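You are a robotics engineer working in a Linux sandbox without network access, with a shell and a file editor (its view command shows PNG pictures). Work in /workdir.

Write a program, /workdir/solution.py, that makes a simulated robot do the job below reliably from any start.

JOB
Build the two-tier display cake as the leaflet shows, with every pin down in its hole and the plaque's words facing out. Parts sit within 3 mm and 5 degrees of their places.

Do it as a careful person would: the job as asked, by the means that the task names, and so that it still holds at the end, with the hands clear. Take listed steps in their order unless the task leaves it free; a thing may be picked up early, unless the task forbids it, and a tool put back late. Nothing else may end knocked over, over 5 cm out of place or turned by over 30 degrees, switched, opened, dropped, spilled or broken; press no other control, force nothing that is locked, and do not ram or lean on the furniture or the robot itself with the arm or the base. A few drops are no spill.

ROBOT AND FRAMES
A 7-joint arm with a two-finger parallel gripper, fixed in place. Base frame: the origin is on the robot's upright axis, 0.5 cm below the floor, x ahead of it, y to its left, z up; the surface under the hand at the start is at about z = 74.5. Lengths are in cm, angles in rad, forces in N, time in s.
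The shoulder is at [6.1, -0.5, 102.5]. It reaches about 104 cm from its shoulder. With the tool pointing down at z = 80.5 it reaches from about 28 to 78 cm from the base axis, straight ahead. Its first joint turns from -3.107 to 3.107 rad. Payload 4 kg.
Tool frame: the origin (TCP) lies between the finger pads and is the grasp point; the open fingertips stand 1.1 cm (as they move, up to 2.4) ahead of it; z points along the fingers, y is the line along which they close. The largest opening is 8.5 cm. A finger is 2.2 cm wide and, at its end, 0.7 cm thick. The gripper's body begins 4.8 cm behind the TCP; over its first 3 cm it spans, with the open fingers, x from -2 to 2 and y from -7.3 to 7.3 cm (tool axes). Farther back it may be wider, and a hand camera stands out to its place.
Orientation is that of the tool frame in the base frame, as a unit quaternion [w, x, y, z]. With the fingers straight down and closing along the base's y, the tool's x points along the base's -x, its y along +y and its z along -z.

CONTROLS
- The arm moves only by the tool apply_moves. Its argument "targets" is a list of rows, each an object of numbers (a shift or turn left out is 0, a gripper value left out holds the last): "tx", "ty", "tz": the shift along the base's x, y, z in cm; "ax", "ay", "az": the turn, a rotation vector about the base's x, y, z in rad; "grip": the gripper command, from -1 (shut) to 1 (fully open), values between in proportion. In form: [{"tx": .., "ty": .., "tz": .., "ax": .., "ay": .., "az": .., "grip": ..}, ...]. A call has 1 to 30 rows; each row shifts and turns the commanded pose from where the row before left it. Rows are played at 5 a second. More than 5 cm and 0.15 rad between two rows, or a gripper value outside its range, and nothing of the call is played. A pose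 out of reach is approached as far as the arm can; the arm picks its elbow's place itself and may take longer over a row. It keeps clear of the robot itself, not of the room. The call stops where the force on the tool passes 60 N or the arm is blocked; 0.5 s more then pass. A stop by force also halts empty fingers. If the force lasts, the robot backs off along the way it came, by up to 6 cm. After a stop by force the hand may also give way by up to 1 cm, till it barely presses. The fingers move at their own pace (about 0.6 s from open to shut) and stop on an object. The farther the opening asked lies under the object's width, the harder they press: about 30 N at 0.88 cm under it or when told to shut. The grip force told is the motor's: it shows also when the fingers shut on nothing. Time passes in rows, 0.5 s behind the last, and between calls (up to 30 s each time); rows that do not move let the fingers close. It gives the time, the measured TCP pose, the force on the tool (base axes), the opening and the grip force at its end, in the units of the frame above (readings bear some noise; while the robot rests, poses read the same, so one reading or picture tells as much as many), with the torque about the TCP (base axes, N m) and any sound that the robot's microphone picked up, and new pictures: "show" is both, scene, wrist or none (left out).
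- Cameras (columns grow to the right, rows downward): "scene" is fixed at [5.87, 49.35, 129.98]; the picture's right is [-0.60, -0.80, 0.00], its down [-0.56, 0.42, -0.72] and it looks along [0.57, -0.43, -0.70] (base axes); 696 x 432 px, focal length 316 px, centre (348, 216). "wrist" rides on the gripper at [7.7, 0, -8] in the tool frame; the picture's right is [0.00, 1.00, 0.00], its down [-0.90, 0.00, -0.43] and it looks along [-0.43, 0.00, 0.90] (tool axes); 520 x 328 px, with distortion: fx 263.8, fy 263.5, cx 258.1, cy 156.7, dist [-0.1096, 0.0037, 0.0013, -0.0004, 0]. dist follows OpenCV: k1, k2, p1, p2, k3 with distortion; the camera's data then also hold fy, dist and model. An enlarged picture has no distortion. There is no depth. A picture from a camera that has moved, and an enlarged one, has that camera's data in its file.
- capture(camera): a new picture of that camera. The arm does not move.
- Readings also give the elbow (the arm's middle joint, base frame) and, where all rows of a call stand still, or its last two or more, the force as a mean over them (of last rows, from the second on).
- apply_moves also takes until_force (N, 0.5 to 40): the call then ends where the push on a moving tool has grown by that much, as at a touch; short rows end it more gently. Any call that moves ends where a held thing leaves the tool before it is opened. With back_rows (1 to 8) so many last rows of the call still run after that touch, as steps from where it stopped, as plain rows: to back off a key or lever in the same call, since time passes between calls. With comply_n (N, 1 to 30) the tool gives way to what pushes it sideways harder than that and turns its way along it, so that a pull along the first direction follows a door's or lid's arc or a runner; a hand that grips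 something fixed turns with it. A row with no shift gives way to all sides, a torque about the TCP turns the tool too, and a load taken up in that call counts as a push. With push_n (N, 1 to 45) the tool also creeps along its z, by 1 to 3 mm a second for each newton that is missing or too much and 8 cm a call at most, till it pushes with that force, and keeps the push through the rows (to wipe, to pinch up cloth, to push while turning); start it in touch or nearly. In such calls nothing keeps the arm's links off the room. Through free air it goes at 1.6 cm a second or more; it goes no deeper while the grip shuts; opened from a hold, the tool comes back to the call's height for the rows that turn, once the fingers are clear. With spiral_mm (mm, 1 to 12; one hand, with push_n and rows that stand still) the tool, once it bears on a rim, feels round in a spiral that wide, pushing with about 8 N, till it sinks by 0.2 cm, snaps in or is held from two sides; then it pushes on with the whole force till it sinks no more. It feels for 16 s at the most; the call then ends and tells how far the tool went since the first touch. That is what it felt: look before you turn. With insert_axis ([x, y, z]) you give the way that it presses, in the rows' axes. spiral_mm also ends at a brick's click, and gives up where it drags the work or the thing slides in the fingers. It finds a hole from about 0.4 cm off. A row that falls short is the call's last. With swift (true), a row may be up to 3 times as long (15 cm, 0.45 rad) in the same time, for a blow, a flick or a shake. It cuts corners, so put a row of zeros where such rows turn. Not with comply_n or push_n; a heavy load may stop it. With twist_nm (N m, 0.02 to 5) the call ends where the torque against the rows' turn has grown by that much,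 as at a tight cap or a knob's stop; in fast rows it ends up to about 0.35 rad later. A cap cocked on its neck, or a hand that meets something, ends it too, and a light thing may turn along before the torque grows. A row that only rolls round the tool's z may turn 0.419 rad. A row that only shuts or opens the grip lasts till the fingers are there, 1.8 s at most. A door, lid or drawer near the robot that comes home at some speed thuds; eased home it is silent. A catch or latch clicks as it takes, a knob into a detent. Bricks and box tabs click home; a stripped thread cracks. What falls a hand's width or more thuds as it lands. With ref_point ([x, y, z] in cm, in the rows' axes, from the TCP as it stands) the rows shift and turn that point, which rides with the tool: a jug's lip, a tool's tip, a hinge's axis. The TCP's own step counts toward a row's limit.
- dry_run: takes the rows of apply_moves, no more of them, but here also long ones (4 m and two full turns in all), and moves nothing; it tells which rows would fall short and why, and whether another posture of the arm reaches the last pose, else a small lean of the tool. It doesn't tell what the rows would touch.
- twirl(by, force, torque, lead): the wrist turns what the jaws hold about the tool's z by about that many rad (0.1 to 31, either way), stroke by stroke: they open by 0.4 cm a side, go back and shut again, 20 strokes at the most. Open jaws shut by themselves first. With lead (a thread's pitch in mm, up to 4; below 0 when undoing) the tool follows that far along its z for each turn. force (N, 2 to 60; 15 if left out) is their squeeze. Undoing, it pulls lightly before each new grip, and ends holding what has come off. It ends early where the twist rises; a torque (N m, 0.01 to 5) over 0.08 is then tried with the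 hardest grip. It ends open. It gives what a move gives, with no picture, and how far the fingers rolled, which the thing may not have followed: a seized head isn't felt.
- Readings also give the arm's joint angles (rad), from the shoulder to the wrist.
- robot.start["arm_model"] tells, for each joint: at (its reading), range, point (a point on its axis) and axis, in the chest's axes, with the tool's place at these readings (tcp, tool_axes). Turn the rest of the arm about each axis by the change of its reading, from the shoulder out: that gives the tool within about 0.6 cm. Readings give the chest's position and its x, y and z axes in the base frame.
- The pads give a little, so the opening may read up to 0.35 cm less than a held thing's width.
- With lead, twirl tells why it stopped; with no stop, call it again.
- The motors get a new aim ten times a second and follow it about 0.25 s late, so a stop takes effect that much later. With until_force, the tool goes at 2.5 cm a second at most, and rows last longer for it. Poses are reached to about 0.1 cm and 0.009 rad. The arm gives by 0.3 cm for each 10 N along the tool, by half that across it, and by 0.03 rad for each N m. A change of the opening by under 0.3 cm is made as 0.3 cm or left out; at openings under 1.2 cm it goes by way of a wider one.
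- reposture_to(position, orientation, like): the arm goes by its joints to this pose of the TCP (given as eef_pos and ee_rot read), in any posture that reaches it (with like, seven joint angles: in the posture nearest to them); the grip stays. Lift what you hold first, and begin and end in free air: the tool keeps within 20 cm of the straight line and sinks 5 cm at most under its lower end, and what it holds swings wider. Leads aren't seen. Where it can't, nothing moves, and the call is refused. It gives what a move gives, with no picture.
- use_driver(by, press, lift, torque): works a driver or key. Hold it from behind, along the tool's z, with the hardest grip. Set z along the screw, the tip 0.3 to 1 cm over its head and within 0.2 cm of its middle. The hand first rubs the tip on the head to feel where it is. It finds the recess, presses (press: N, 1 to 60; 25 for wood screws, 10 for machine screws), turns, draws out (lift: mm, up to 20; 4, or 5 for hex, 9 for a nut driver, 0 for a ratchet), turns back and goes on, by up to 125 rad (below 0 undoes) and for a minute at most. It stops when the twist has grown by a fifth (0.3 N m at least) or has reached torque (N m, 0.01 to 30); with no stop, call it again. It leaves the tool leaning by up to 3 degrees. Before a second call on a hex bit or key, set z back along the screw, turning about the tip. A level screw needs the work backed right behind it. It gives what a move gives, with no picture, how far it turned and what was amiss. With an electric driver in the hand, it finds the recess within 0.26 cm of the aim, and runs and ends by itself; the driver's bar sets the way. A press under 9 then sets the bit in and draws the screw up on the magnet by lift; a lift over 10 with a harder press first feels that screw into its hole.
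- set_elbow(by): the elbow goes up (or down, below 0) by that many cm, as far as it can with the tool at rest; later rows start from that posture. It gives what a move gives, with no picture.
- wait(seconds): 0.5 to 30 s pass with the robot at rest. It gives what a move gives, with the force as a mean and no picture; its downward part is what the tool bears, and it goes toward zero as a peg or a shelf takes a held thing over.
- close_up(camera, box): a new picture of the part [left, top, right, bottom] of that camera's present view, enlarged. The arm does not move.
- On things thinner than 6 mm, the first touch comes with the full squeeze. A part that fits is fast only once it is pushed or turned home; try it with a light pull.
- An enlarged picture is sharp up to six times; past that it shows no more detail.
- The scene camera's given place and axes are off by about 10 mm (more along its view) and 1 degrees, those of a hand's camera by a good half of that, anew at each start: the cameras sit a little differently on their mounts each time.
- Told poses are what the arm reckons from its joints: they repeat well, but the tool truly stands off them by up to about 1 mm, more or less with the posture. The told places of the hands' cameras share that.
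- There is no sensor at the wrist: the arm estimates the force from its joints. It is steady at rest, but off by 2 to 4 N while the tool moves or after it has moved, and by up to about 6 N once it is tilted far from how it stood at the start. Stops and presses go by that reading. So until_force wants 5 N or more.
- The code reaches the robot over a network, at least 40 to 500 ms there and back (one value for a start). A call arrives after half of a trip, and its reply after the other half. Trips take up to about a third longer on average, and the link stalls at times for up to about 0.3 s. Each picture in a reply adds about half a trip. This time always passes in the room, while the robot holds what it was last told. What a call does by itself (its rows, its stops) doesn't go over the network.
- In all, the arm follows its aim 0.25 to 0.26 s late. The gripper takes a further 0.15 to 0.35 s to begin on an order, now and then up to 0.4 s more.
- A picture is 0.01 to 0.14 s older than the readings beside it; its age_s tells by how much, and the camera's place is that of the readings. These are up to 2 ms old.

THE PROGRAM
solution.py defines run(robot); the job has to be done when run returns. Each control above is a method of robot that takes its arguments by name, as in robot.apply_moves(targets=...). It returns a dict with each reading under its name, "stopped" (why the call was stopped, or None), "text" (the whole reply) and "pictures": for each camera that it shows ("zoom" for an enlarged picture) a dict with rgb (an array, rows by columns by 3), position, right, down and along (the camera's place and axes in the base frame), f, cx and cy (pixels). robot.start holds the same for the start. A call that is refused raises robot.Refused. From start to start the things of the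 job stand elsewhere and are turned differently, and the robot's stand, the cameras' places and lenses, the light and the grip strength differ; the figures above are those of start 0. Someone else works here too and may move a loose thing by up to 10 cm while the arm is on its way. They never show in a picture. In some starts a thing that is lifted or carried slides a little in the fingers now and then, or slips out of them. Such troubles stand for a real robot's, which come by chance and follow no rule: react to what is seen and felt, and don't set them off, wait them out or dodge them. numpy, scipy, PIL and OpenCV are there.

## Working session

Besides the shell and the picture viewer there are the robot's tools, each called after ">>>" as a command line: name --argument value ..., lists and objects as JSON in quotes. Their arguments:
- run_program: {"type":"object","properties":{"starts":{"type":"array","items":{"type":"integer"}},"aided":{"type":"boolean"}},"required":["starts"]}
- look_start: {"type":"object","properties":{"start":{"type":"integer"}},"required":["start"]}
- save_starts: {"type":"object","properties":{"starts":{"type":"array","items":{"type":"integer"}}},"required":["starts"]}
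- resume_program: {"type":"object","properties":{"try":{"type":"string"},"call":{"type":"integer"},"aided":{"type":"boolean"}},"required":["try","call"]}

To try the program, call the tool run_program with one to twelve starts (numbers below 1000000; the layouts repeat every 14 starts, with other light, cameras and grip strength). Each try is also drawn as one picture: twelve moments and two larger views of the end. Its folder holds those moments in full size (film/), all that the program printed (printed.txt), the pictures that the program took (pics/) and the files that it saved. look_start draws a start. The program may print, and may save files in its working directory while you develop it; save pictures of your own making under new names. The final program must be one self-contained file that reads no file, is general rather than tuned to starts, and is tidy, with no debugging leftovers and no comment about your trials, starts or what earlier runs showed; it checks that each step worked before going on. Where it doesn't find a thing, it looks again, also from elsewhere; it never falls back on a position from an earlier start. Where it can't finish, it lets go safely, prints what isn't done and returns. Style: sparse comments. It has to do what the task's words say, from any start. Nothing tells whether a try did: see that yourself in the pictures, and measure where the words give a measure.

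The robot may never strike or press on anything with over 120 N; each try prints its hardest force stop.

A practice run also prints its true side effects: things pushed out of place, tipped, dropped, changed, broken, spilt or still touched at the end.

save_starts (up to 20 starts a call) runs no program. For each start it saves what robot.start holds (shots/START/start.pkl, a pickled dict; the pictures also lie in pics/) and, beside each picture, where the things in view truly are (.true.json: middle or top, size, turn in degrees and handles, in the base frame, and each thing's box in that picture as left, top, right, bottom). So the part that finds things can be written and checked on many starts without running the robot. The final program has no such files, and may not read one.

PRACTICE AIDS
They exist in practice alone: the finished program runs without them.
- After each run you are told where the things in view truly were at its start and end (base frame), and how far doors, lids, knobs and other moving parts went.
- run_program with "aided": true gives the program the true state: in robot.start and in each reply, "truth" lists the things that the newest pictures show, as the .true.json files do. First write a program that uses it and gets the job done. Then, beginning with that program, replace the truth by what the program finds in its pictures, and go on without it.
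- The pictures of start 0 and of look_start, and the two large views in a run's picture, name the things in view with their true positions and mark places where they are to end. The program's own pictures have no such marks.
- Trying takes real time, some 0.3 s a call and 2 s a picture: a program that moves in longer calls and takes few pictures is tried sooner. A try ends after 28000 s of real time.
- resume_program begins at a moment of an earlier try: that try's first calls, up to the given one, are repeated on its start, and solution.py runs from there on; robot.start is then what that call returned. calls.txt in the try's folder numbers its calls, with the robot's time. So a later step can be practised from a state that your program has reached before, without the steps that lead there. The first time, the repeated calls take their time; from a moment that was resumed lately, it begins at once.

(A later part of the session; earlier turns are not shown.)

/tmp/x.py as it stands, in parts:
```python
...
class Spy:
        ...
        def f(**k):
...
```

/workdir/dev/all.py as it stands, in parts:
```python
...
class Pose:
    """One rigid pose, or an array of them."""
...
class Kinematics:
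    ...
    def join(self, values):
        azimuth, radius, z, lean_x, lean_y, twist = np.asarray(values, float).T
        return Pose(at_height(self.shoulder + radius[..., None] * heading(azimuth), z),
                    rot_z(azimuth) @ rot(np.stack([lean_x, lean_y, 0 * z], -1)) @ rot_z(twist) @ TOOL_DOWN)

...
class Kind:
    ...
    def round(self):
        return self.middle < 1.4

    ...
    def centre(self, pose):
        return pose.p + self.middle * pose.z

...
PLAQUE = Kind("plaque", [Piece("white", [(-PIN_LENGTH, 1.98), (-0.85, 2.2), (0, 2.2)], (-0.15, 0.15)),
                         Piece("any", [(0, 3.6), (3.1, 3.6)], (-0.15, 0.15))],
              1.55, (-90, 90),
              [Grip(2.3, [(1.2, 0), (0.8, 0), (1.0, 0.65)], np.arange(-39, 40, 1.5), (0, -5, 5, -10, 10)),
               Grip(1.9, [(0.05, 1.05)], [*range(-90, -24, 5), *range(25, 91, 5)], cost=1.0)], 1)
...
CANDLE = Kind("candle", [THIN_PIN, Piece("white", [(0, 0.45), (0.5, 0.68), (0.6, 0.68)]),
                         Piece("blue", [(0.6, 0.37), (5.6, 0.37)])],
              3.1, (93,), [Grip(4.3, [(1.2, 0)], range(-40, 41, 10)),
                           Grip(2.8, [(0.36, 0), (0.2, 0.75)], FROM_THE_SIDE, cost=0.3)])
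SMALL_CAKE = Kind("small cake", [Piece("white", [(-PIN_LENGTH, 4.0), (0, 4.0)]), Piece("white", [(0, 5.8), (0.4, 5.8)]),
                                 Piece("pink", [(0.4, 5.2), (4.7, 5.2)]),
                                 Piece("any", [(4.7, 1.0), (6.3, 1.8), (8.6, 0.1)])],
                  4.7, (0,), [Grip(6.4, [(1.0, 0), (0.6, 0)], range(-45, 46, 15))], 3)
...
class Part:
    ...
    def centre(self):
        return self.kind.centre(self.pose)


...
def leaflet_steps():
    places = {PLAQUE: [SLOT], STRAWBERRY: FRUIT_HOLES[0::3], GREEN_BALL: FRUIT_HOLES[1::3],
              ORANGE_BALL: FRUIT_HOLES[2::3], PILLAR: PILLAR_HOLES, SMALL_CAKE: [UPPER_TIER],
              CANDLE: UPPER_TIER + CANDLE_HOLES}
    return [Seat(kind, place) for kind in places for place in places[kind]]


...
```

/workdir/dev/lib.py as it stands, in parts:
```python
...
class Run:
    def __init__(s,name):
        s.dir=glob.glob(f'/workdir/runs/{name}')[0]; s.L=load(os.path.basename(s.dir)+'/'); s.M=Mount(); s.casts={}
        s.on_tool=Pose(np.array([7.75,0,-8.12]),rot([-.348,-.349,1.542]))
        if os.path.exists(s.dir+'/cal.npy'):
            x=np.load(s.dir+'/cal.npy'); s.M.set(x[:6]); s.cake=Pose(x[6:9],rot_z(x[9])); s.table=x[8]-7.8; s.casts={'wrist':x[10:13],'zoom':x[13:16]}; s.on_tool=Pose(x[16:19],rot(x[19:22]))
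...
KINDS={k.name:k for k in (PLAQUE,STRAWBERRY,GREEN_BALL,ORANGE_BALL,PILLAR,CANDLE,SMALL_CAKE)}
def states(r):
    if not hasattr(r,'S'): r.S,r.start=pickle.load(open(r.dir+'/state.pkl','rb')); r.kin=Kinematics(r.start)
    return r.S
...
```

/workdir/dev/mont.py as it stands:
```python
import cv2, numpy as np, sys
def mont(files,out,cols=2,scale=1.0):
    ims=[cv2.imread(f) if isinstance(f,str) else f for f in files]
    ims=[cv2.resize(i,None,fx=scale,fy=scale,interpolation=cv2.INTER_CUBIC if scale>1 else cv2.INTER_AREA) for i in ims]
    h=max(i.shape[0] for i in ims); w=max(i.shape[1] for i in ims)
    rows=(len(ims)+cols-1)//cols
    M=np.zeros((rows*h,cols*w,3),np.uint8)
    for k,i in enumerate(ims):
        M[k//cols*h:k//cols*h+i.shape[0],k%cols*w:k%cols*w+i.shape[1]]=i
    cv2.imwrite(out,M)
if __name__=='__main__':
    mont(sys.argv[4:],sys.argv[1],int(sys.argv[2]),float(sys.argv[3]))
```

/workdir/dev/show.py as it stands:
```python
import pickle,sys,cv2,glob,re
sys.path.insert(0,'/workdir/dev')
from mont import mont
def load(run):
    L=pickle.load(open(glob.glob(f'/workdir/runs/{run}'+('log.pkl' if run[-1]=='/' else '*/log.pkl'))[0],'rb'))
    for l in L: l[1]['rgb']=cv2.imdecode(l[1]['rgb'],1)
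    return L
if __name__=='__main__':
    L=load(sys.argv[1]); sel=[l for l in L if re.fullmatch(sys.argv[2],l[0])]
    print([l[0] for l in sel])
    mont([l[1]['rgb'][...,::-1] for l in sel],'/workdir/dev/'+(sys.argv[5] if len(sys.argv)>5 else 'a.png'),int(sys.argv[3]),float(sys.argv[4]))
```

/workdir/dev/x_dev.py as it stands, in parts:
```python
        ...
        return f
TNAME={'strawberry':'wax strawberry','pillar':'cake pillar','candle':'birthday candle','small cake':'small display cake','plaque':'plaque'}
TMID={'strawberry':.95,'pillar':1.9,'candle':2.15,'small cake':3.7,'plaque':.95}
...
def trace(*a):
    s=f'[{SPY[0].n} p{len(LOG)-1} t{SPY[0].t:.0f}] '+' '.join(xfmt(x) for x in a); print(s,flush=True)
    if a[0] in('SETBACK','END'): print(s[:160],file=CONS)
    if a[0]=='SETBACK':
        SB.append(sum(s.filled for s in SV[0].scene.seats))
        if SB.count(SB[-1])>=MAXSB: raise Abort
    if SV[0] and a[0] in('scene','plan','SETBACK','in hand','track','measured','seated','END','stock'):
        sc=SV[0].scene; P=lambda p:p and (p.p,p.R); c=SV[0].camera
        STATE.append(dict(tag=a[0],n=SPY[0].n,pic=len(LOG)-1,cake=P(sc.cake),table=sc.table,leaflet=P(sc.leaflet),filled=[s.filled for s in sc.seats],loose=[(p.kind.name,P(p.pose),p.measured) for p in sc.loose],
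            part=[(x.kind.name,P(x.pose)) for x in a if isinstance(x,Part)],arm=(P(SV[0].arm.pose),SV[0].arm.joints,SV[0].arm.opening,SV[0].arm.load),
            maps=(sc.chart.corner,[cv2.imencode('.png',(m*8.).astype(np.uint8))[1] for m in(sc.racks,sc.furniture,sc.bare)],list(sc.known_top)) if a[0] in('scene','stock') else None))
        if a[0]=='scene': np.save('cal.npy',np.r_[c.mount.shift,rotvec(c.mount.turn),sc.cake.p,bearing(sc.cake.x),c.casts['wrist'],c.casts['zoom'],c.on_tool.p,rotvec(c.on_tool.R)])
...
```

```bash
cd /workdir
cat > dev/t_ly.py <<'EOF'
from lib import *
import re
kn=sys.argv[2]; k=KINDS[kn]
for d in sorted(glob.glob('/workdir/runs/'+sys.argv[1])):
    r=Run(os.path.basename(d)); S=states(r); print(d[-11:]); prev=None
    for j,s in enumerate(S):
        if s['tag']=='stock':
            nxt=next((x for x in S[j+1:] if x['tag'] in('measured','SETBACK')),None)
            todo=[x.kind for f,x in zip(s['filled'],leaflet_steps()) if not f and not x.kind.round]
            if not nxt or (k is CANDLE and SMALL_CAKE in todo) or (k is PLAQUE and (todo[0] is not k or s['n']>300)): continue
            T={tuple(t['centre']):t for i in range(s['pic']-17,s['pic']+1) for t in r.L[i][5] or [] if 'birthday '+kn in t['name'] and t['tilt']>20}
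            F=[k.centre(Pose(*q)) for n,q,m in s['loose'] if n==kn]; F=[f for f in F if abs(f[2]-r.table-5.4)>.01]
            z=np.array([0,0,r.table]); f=lambda p:str((p-z).round(1)).replace('[ ','[').replace('  ',' ')
            tt=' '.join(f(np.array(c))+str(t['tilt']) for c,t in T.items())
            print(' ',s['n'],'T',tt if tt!=prev else '=','F',*map(f,F),nxt['tag'][:3]); prev=tt
EOF
python3 dev/t_ly.py '023*' candle | tr -s ' '; python3 dev/t_ly.py '023*' plaque | tr -s ' '
```

```text
023_start37
 572 T [43.5 3.1 0.6]93 F [44.1 -9.9 5.4] [39.6 -23.6 5.4] [44.1 -14.4 5.4] [44.3 -18.9 5.4] [44.3 -23.6 5.4] [42.6 3.1 0.5] mea
 654 T [39.9 -27. 2.1]119 [43.5 3.1 0.6]93 F [42.6 2.9 0.6] mea
 737 T = F [44.1 -23.6 5.4] [42.6 2.9 0.6] [41.3 -12.2 2.9] [39.9 -27.9 0.6] mea
 818 T [39.9 -27. 2.1]119 [43.6 3.8 0.6]93 F [41.8 -14.1 5.5] [40.6 -27.4 5.5] [41.4 -12.2 2.9] SET
 873 T = F [-2.9 28.1 5.5] [40.8 -27.6 5.5] [42.6 3.9 0.6] SET
 921 T = F [0.6 27.9 5.4] [54.1 34.9 5.4] [42.6 3.9 0.6] SET
023_start44
 388 T [47. 7.9 2.9]93 F [48. 19.1 5.4] [49.7 14.8 5.4] [46.5 23.3 5.4] [51.2 10.6 5.4] [53. 6.1 5.4] [46.6 8.3 2.8] mea
 474 T = F [46.5 23.3 5.4] [51.2 10.6 5.4] [53. 6.3 5.4] [51.7 22.3 5.4] [46.5 8.3 2.8] mea
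 559 T = F [47.5 7.1 5.4] [53. 6.3 5.4] [57. 13.8 5.4] [59.2 12.3 5.4] SET
 617 T = F [53. 6.3 5.4] [52.5 20.6 5.4] [57. 14.1 5.4] [59.2 12.6 5.4] mea
 713 T = F [-9.3 27.8 5.4] [-5.3 32.6 5.4] [58.2 12.6 0.6] SET
 772 T = F [4. 33.3 5.5] [57.5 12.8 5.5] [59.7 11.6 5.5] SET
 833 T = F [-3.5 27.1 5.5] [7.5 32.8 5.5] [59.7 11.1 5.5] SET
023_start45
 384 T [41.3 4. 0.6]93 F [59. -10. 5.4] [60.8 -14.3 5.4] [59.8 -24.8 5.4] [62.5 -18.5 5.4] [64.3 -22.8 5.4] [41.5 3.3 0.5] mea
 466 T = F [60. -24.5 5.4] [62.5 -18.5 5.4] [64.3 -22.8 5.4] [41.5 3.3 0.5] [60.1 -16. 2.8] mea
 549 T = F [57.8 -17. 5.4] [64.3 -22.8 5.4] [41.5 3.6 0.6] [59.1 -14.9 2.9] SET
 604 T = F [13. 27.7 5.4] [59.8 -13.8 5.4] [64.3 -23. 5.4] [41.5 3.6 0.6] SET
 658 T = F [41.5 3.6 0.6] SET
023_start46
 602 T [47.5 10.2 2.7]93 F [48.4 9.6 5.3] [44.6 25.1 5.3] [47.1 20.9 5.3] [49.4 17.1 5.3] [51.9 13.4 5.3] [54.1 9.4 5.3] SET
 658 T = F [46.4 11.6 5.3] [44.6 24.9 5.3] [47.1 21.1 5.3] [49.4 17.1 5.3] [51.9 13.4 5.3] [54.4 9.1 5.3] SET
 716 T = F [44.6 25.1 5.3] [47.1 21.1 5.3] [49.4 17.1 5.3] [51.9 13.4 5.3] [54.1 9.4 5.3] [51.4 8. 2.8] mea
 801 T = F [49.4 17.1 5.3] [51.9 13.1 5.3] [54.4 9.1 5.3] [43.7 21.4 2.7] [48.6 23.1 2.7] mea
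 886 T = F [54.4 9.1 5.4] [43.7 21.4 2.8] [51.3 8. 2.8] [64.1 19.4 0.5] mea
 1005 T = F [43.5 13.5 0.6] [64.1 19.4 0.6] SET
 1061 T = F [33.6 59.6 5.4] [64.1 19.4 0.6] SET
 1119 T = F [36.9 63.6 5.5] [64.1 19.4 0.6] SET
023_start47
 391 T [53.7 26.8 0.6]93 F [47.4 18.5 5.3] [51.4 4.5 5.3] [49.9 14.7 5.3] [52.6 10.7 5.3] [55.1 7. 5.3] [54.4 20.7 5.3] mea
 479 T [57.8 10.2 2. ]119 [53.7 26.8 0.6]93 F [49.9 14.7 5.4] [52.6 10.7 5.4] [55.1 7. 5.4] [53.6 24.7 5.4] [58.6 10. 5.4] mea
 564 T = F [55.1 7. 5.4] [55.6 11.2 5.4] [57.6 7.2 5.4] [54.4 24. 5.4] mea
 646 T [57.7 10.2 2. ]119 [53.7 26.8 0.6]93 F [57.4 7.2 5.4] [54.4 23. 5.4] [54.1 25.7 5.4] SET
 703 T = F [53.6 25. 5.4] [3.9 25.5 0.6] [55. 20.6 0.6] SET
 761 T = F [54.4 20.5 5.5] [58.1 10.2 5.5] [29.9 59.2 5.5] SET
023_start48
 595 T [51.9 27.7 0.7]93 F [48.7 11.1 5.3] [44. 24.6 5.3] [47. 21.1 5.3] [49.7 17.3 5.3] [52.5 13.8 5.3] [52.4 28. 0.5] mea
 680 T = F [52.6 28.2 0.5] SET
 731 T = F [46.5 29.7 0.6] [52.6 28.2 0.6] mea
 815 T = F [46.5 19.1 5.4] [49.2 19.3 5.4] [52.5 13.8 5.4] [50.3 29.7 0.6] SET
 873 T = F [-11.5 26.3 5.4] [49.2 19.6 5.4] [52.5 13.6 5.4] [50.6 29.7 0.6] SET
 924 T = F [-3.3 27.3 5.4] [48.7 20.3 5.4] [52.5 13.8 5.4] [50.5 29.7 0.6] SET
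023_start37
 117 T F [53.2 -21.7 3.9] SET
 172 T = F [53.2 -21.9 3.9] SET
 229 T = F [14.1 29.9 0.2] mea
 284 T = F [37.3 47.1 3.9] mea
023_start44
 121 T F [61.7 14.2 3.9] mea
023_start45
 115 T F [72.4 -14.2 3.9] mea
023_start46
 120 T F [12.9 70.1 3.8] SET
 176 T = F [49.1 39.8 7.8] SET
 232 T = F [44.1 40.1 7.9] SET
 289 T = F [33.4 13.6 0.1] mea
023_start47
 120 T F [58.2 22.7 3.9] mea
023_start48
 121 T F [68.2 21.9 3.9] SET
 178 T = F [68.3 21.8 3.9] SET
 235 T = F [18.2 80.8 3.9] SET
 292 T = F [26.7 79.8 3.9] mea
```

```bash
cd /workdir && wc -l dev/src/*.py && ls dev && ls
```

```text
   128 dev/src/10_base.py
   157 dev/src/20_arm.py
   206 dev/src/30_view.py
   278 dev/src/40_shape.py
    94 dev/src/50_chart.py
    92 dev/src/60_move.py
   104 dev/src/70_cake.py
   159 dev/src/72_find.py
   141 dev/src/74_measure.py
   181 dev/src/76_scene.py
   148 dev/src/80_plan.py
   118 dev/src/85_survey.py
   336 dev/src/90_job.py
  2142 total
all.py
b.png
build.sh
cal14.npy
cal15.npy
cal17.npy
cal18.npy
cal20.npy
ed.py
lib.py
mkscenes.py
mont.py
odd.py
pics.py
scenes.pkl
seg.sh
show.py
src
t1.py
t2.py
t3.py
t4.py
t_bias.py
t_board.py
t_cal.py
t_col.py
t_fb.py
t_find.py
t_hand.py
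t_held.py
t_kin.py
t_leaf.py
t_local.py
t_ly.py
t_mc.py
t_meas.py
t_meas2.py
t_pil.py
t_pin.py
t_pin2.py
t_plan.py
t_rack.py
t_slide.py
t_slip.py
t_st.py
t_z.py
x_base.py
x_dev.py
x_drop.py
x_exp.py
x_run.py
__pycache__
dev
pics
runs
shots
solution.py
start0
```

```bash
cd /workdir && cat dev/src/10_*.py dev/src/72_*.py
```

```text
"""Builds the two-tier display cake. Lengths in cm, angles in rad, base frame unless named."""
from contextlib import suppress
from dataclasses import dataclass
from functools import cached_property, lru_cache
from itertools import combinations, cycle, islice, product

import cv2
import numpy as np
from scipy.optimize import least_squares
from scipy.spatial.transform import Rotation

AHEAD, LEFT, UP = np.eye(3)
NOTHING = np.empty((0, 3))
rad = np.radians
norm = np.linalg.norm
outer = np.multiply.outer


class Setback(Exception):
    """A step did not work and may be tried again."""


# ---------------------------------------------------------------- geometry

def unit(v):
    return v / np.maximum(norm(v, axis=-1, keepdims=True), 1e-12)


def dot(a, b):
    return np.sum(a * b, -1)


def rot(vector):
    return Rotation.from_rotvec(vector).as_matrix()


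def rotvec(matrix):
    return Rotation.from_matrix(matrix).as_rotvec()


def rot_z(angle):
    return rot(outer(angle, UP))


def heading(angle):
    return np.stack([np.cos(angle), np.sin(angle), np.zeros_like(angle)], -1)


def bearing(v):
    return np.arctan2(v[..., 1], v[..., 0])


def circle(count):
    return np.arange(count) * 2 * np.pi / count


def wrap(angle):
    return (angle + np.pi) % (2 * np.pi) - np.pi


def angle_between(a, b):
    return np.arccos(np.clip(dot(unit(a), unit(b)), -1, 1))


def swing(a, b):
    """Rotation vector of the shortest turn from direction a to direction b."""
    return unit(np.cross(a, b) + 1e-9 * AHEAD) * angle_between(a, b)[..., None]


def at_height(point, z):
    return point * [1, 1, 0] + outer(z, UP)


def flat_distance(a, b):
    return norm((a - b)[..., :2], axis=-1)


def ramp(value, zero, one):
    return np.clip((value - zero) / (one - zero), 0, 1)


def every(*choices):
    """All combinations of the choices, as one flat array for each."""
    return [grid.ravel() for grid in np.meshgrid(*choices, indexing="ij")]


def square(middle, half, step):
    return middle + np.stack(every(*[np.arange(-half, half + 0.01, step)] * 2, [0]), -1)


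def meeting_points(origins, rays):
    """Where rays (views, ..., 3) from several origins come closest, and by how much they miss."""
    across = np.eye(3) - rays[..., :, None] * rays[..., None, :]
    origins = np.reshape(origins, (-1,) + (1,) * (rays.ndim - 2) + (3,))
    points = np.linalg.solve(across.sum(0) + 1e-9 * np.eye(3), (across @ origins[..., None]).sum(0))[..., 0]
    return points, norm(np.cross(points - origins, rays), axis=-1).max(0)


class Pose:
    """One rigid pose, or an array of them."""

    def __init__(self, p=np.zeros(3), R=np.eye(3)):
        count = np.broadcast_shapes(np.shape(p)[:-1], np.shape(R)[:-2])
        self.p, self.R = p + np.zeros(count + (3,)), R + np.zeros(count + (3, 3))
        self.x, self.y, self.z = self.R[..., 0], self.R[..., 1], self.R[..., 2]

    @staticmethod
    def gather(poses):
        return Pose(np.vstack([pose.p.reshape(-1, 3) for pose in poses]),
                    np.vstack([pose.R.reshape(-1, 3, 3) for pose in poses]))

    def __getitem__(self, index):
        return Pose(self.p[index], self.R[index])

    def __matmul__(self, other):
        return Pose(self.p + dot(self.R, other.p[..., None, :]), self.R @ other.R)

    def inverse(self):
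        back = np.swapaxes(self.R, -1, -2)
        return Pose(-dot(back, self.p[..., None, :]), back)

    def shifted(self, shift):
        return Pose(self.p + shift, self.R)

    def carry(self, points):
        return self.p[..., None, :] + points @ np.swapaxes(self.R, -1, -2)


# ---------------------------------------------------------------- the other things

LEAFLET_WIDTH, LEAFLET_HEIGHT, LEAFLET_SLOPE = 42.0, 26.5, rad(60)
LEAFLET_PLAN = [-10.05, 5.3]  # where its round picture of the cake from above is printed
RACK_HEIGHT = 2.3
FARTHEST_PART = 100.0


def find_leaflet(views, table, cake):
    """The middle of the leaflet's foot (x points behind it), from features seen twice; or None."""
    sift, points = cv2.SIFT_create(), [NOTHING]
    features = [(view, *sift.detectAndCompute(np.clip(view.layer("light") * 160, 0, 255).astype(np.uint8),
                                              view.free.astype(np.uint8))) for view in views]
    for (a, keys_a, text_a), (b, keys_b, text_b) in combinations([f for f in features if len(f[1]) > 2], 2):
        matches = [m for m, other in cv2.BFMatcher().knnMatch(text_a, text_b, k=2) if m.distance < 0.8 * other.distance]
        if matches:
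            rays = np.array([a.ray(np.array([keys_a[m.queryIdx].pt for m in matches])),
                             b.ray(np.array([keys_b[m.trainIdx].pt for m in matches]))])
            met, miss = meeting_points([a.origin, b.origin], rays)
            points.append(met[(miss < 0.12) & (dot(*rays) < 0.98) & (abs(met[:, 2] - table - 14) < 13)])
    points = np.vstack(points)
    points = points[(flat_distance(points, cake) > 12.5) & (flat_distance(points, cake) < 80)]
    behind = heading(circle(720))
    feet = behind @ points.T - (points[:, 2] - table) / np.tan(LEAFLET_SLOPE)
    votes = np.array([np.convolve(np.histogram(row, 1000, (-150, 150))[0], [1, 2, 1], "same") for row in feet])
    way, step = np.unravel_index(votes.argmax(), votes.shape)
    on_sheet = abs(feet[way] - (step * 0.3 - 149.85)) < 0.4
    if on_sheet.sum() < 25:
        return None
    sheet = Pose(np.median(points[on_sheet], 0), rot_z(circle(720)[way]))
    foot = at_height(sheet.p + sheet.x * (np.median(feet[way][on_sheet]) - sheet.p @ sheet.x), table)
    feet = foot + outer(np.arange(-20, 20, 0.2), sheet.y)
    upward = np.cos(LEAFLET_SLOPE) * sheet.x + np.sin(LEAFLET_SLOPE) * UP

    def printed(radius):
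        ring = feet[:, None] + (LEAFLET_PLAN + radius * heading(circle(24))[:, :2]) @ [sheet.y, upward]
        return sum(view.sample(view.free * (1 - view.layer("white")), view.project(ring)).sum(1) for view in views)

    return Pose(feet[np.argmax(printed(3.1) - printed(4.0))], sheet.R)


def squared_off(patch, outline):
    """The rectangle that most of a patch's outline follows, or the patch itself if there is none."""
    def sides(way):
        spread = outline @ way
        counts = np.convolve(np.bincount(np.rint(spread - spread.min()).astype(int)), [1, 2, 1], "same")
        half = len(counts) // 2
        ends = [counts[:half].argmax(), half + counts[half:].argmax()]
        return counts[ends].sum(), outer(spread.min() + ends + [0.7, -0.7], way)

    (_, a), (_, b) = max(((sides(heading(angle)[:2]), sides(heading(angle + np.pi / 2)[:2]))
                          for angle in rad(np.arange(90))), key=lambda pair: pair[0][0] + pair[1][0])
    corners = np.array([a[0] + b[0], a[0] + b[1], a[1] + b[1], a[1] + b[0]])
    square = cv2.fillConvexPoly(np.zeros_like(patch), np.rint(corners).astype(np.int32), 1)
    return square if (square & patch).sum() > 0.9 * patch.sum() else patch


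class Finder:
    """Finds the loose things in a set of views; each finder gives a list of (score, point)."""

    def __init__(self, views, chart, cake, leaflet):
        self.views, self.chart, self.cake, self.table = views, chart, cake, cake[2] - CAKE_HEIGHT
        self.from_cake = flat_distance(chart.points, cake)
        self.bare, self.off_leaflet = self.seen("bare", 0), True
        if leaflet is not None:
            behind, aside, _ = leaflet.inverse().carry(chart.points).transpose(2, 0, 1)
            self.bare *= (behind < 0) | (abs(aside) > LEAFLET_WIDTH / 2 + behind / 3)
            self.off_leaflet = (behind < -2) | (abs(aside) > LEAFLET_WIDTH / 2 + 2)
        self.on_table = np.maximum(ramp(chart.ring_mean(self.bare, 0, 7), 0.15, 0.3), self.from_cake < 14)
        self.on_table *= self.table_top() * (norm(chart.points, axis=-1) < FARTHEST_PART)
        self.racks, self.stands = self.find_racks()
        self.near_rack = chart.ring_mean(self.racks.astype(np.float32), 0, 3) > 0.05
        self.on_table[self.near_rack] = 1
        self.ground = np.select([self.from_cake < 9.1, self.from_cake < 12, self.racks], [CAKE_HEIGHT, BOARD_HEIGHT, RACK_HEIGHT])

    def seen(self, colour, *heights):
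        """The cells that show a colour on all of the heights above the table."""
        return np.min([self.chart.evidence(self.views, colour, self.table + z, self.cake) for z in heights], 0)

    def best(self, score, least, apart, height):
        height = np.broadcast_to(height, score.shape)
        return [(value, at_height(point, self.table + self.chart.read(height, point)))
                for value, point in self.chart.peaks(score * self.on_table, least, apart, 24)]

    def spot(self, image, radius, inner, outer_radius):
        return self.chart.ring_mean(image, 0, radius) - self.chart.ring_mean(image, inner, outer_radius)

    def white_things(self, radius, height):
        light = self.seen("light", self.ground + height)
        narrow, wide = (cv2.morphologyEx(light, cv2.MORPH_OPEN, self.chart.ring(0, r)) for r in (radius, 2.6))
        white = self.seen("white", self.ground + height) > 0.6
        return self.best(self.chart.ring_mean(narrow - wide, 0, 2.2) * white * self.off_leaflet, 0.03, 4, self.ground)

    def outlined(self, kind, finds):
        """Finds on the ground, scored anew by how well the outline of a lying part shows there."""
        scored = []
        for blob, point in finds:
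            views = sorted((view for view in self.views if view.sees(point[None])[0]), key=lambda view: norm(view.origin - point))
            if views:
                poses = kind.lying_near(point, 1.5)
                score = plaque_score(poses, views[:3], 0.25) / 4 if kind is PLAQUE else edge_score(kind, poses, views[:3])
                scored.append((score.max() + min(blob, 0.25), kind.centre(poses[score.argmax()])))
        return scored

    def table_top(self):
        """The convex area of all bare surface that joins up with the cake, and a little more."""
        chart = self.chart
        wide = cv2.morphologyEx((chart.ring_mean(self.bare, 0, 1.5) > 0.4).astype(np.uint8), cv2.MORPH_OPEN, chart.ring(0, 2))
        labels = cv2.connectedComponents(wide | (self.from_cake < 20))[1]
        hull = cv2.convexHull(np.argwhere(labels == chart.read(labels, self.cake))[:, ::-1].astype(np.int32))
        return cv2.dilate(cv2.fillConvexPoly(np.zeros_like(wide), hull, 1), chart.ring(0, 2))

    def find_racks(self):
        chart = self.chart
        wood = ((self.seen("wood", 0.1, RACK_HEIGHT - 0.4) > 0.45) & (self.from_cake > 12.3)).astype(np.uint8)
        wood = cv2.morphologyEx(wood, cv2.MORPH_CLOSE, chart.ring(0, 0.8))
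        wood = cv2.morphologyEx(wood, cv2.MORPH_OPEN, chart.ring(0, 1.6))
        covered, stands = np.zeros_like(wood), []
        for outline in cv2.findContours(wood, cv2.RETR_EXTERNAL, cv2.CHAIN_APPROX_NONE)[0]:
            area, rim = cv2.contourArea(outline) * chart.STEP ** 2, chart.point(outline[:, 0, ::-1])
            if 18 < area < 900 and chart.read(self.on_table, rim).mean() > 0.7:
                covered |= squared_off(cv2.drawContours(np.zeros_like(wood), [outline], 0, 1, -1), outline[:, 0])
                if area < 70:
                    stands.append(rim.mean(0))
        return covered > 0, stands

    def fruit(self, colour):
        return self.best(self.spot(self.seen(colour, self.ground + 1.35), 1.2, 1.6, 2.1), 0.25, 2.3, self.ground + 1.35)

    def small_cakes(self):
        return self.best(self.spot(self.seen("pink", 3.0, 5.8), 4.7, 5.5, 7), 0.25, 11, 5.9)

    def standing_plaques(self):
        red = self.spot(self.seen("red", 3.2, 5.0), 3.5, 4.5, 6)
        return ([(1.0, at_height(stand, self.table + 3.9)) for stand in self.stands]
                + self.best(red * self.near_rack, 0.02, 8, 3.9))

    def lying_plaques(self):
        red = cv2.morphologyEx(self.seen("red", self.ground + 0.4), cv2.MORPH_CLOSE, self.chart.ring(0, 1.2))
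        return self.outlined(PLAQUE, self.best(self.spot(red, 3.2, 4.2, 5), 0.2, 8, self.ground) + self.white_things(1.2, 0.2))

    def standing_pillars(self):
        light = np.minimum(self.seen("light", 6.2), 1.3)
        rim = np.min([np.roll(light, np.rint(3 * heading(angle)[:2]).astype(int), (0, 1)) for angle in circle(8)], 0)
        plain = self.chart.ring_mean(self.seen("plain", 6.2), 1, 2) > 0.45
        return self.best((rim - self.chart.ring_mean(light, 0, 0.3)) * plain * (self.from_cake > 10), 0.15, 1.9, 3.7)

    def lying_pillars(self):
        return self.outlined(PILLAR, self.white_things(0.4, 1.0))

    def standing_candles(self):
        blue = self.spot(self.seen("blue", 3.5, 5.4, 7.4), 0.3, 1, 2)
        return self.best(blue * np.where(self.near_rack, 1, 0.35) * (self.from_cake > 12), 0.14, 2.5, 5.4)

    def lying_candles(self):
        blue = self.chart.ring_mean(self.seen("blue", self.ground + 0.5) ** 3, 0, 2.4)
        return self.outlined(CANDLE, self.best(blue, 0.02, 4, self.ground))
```

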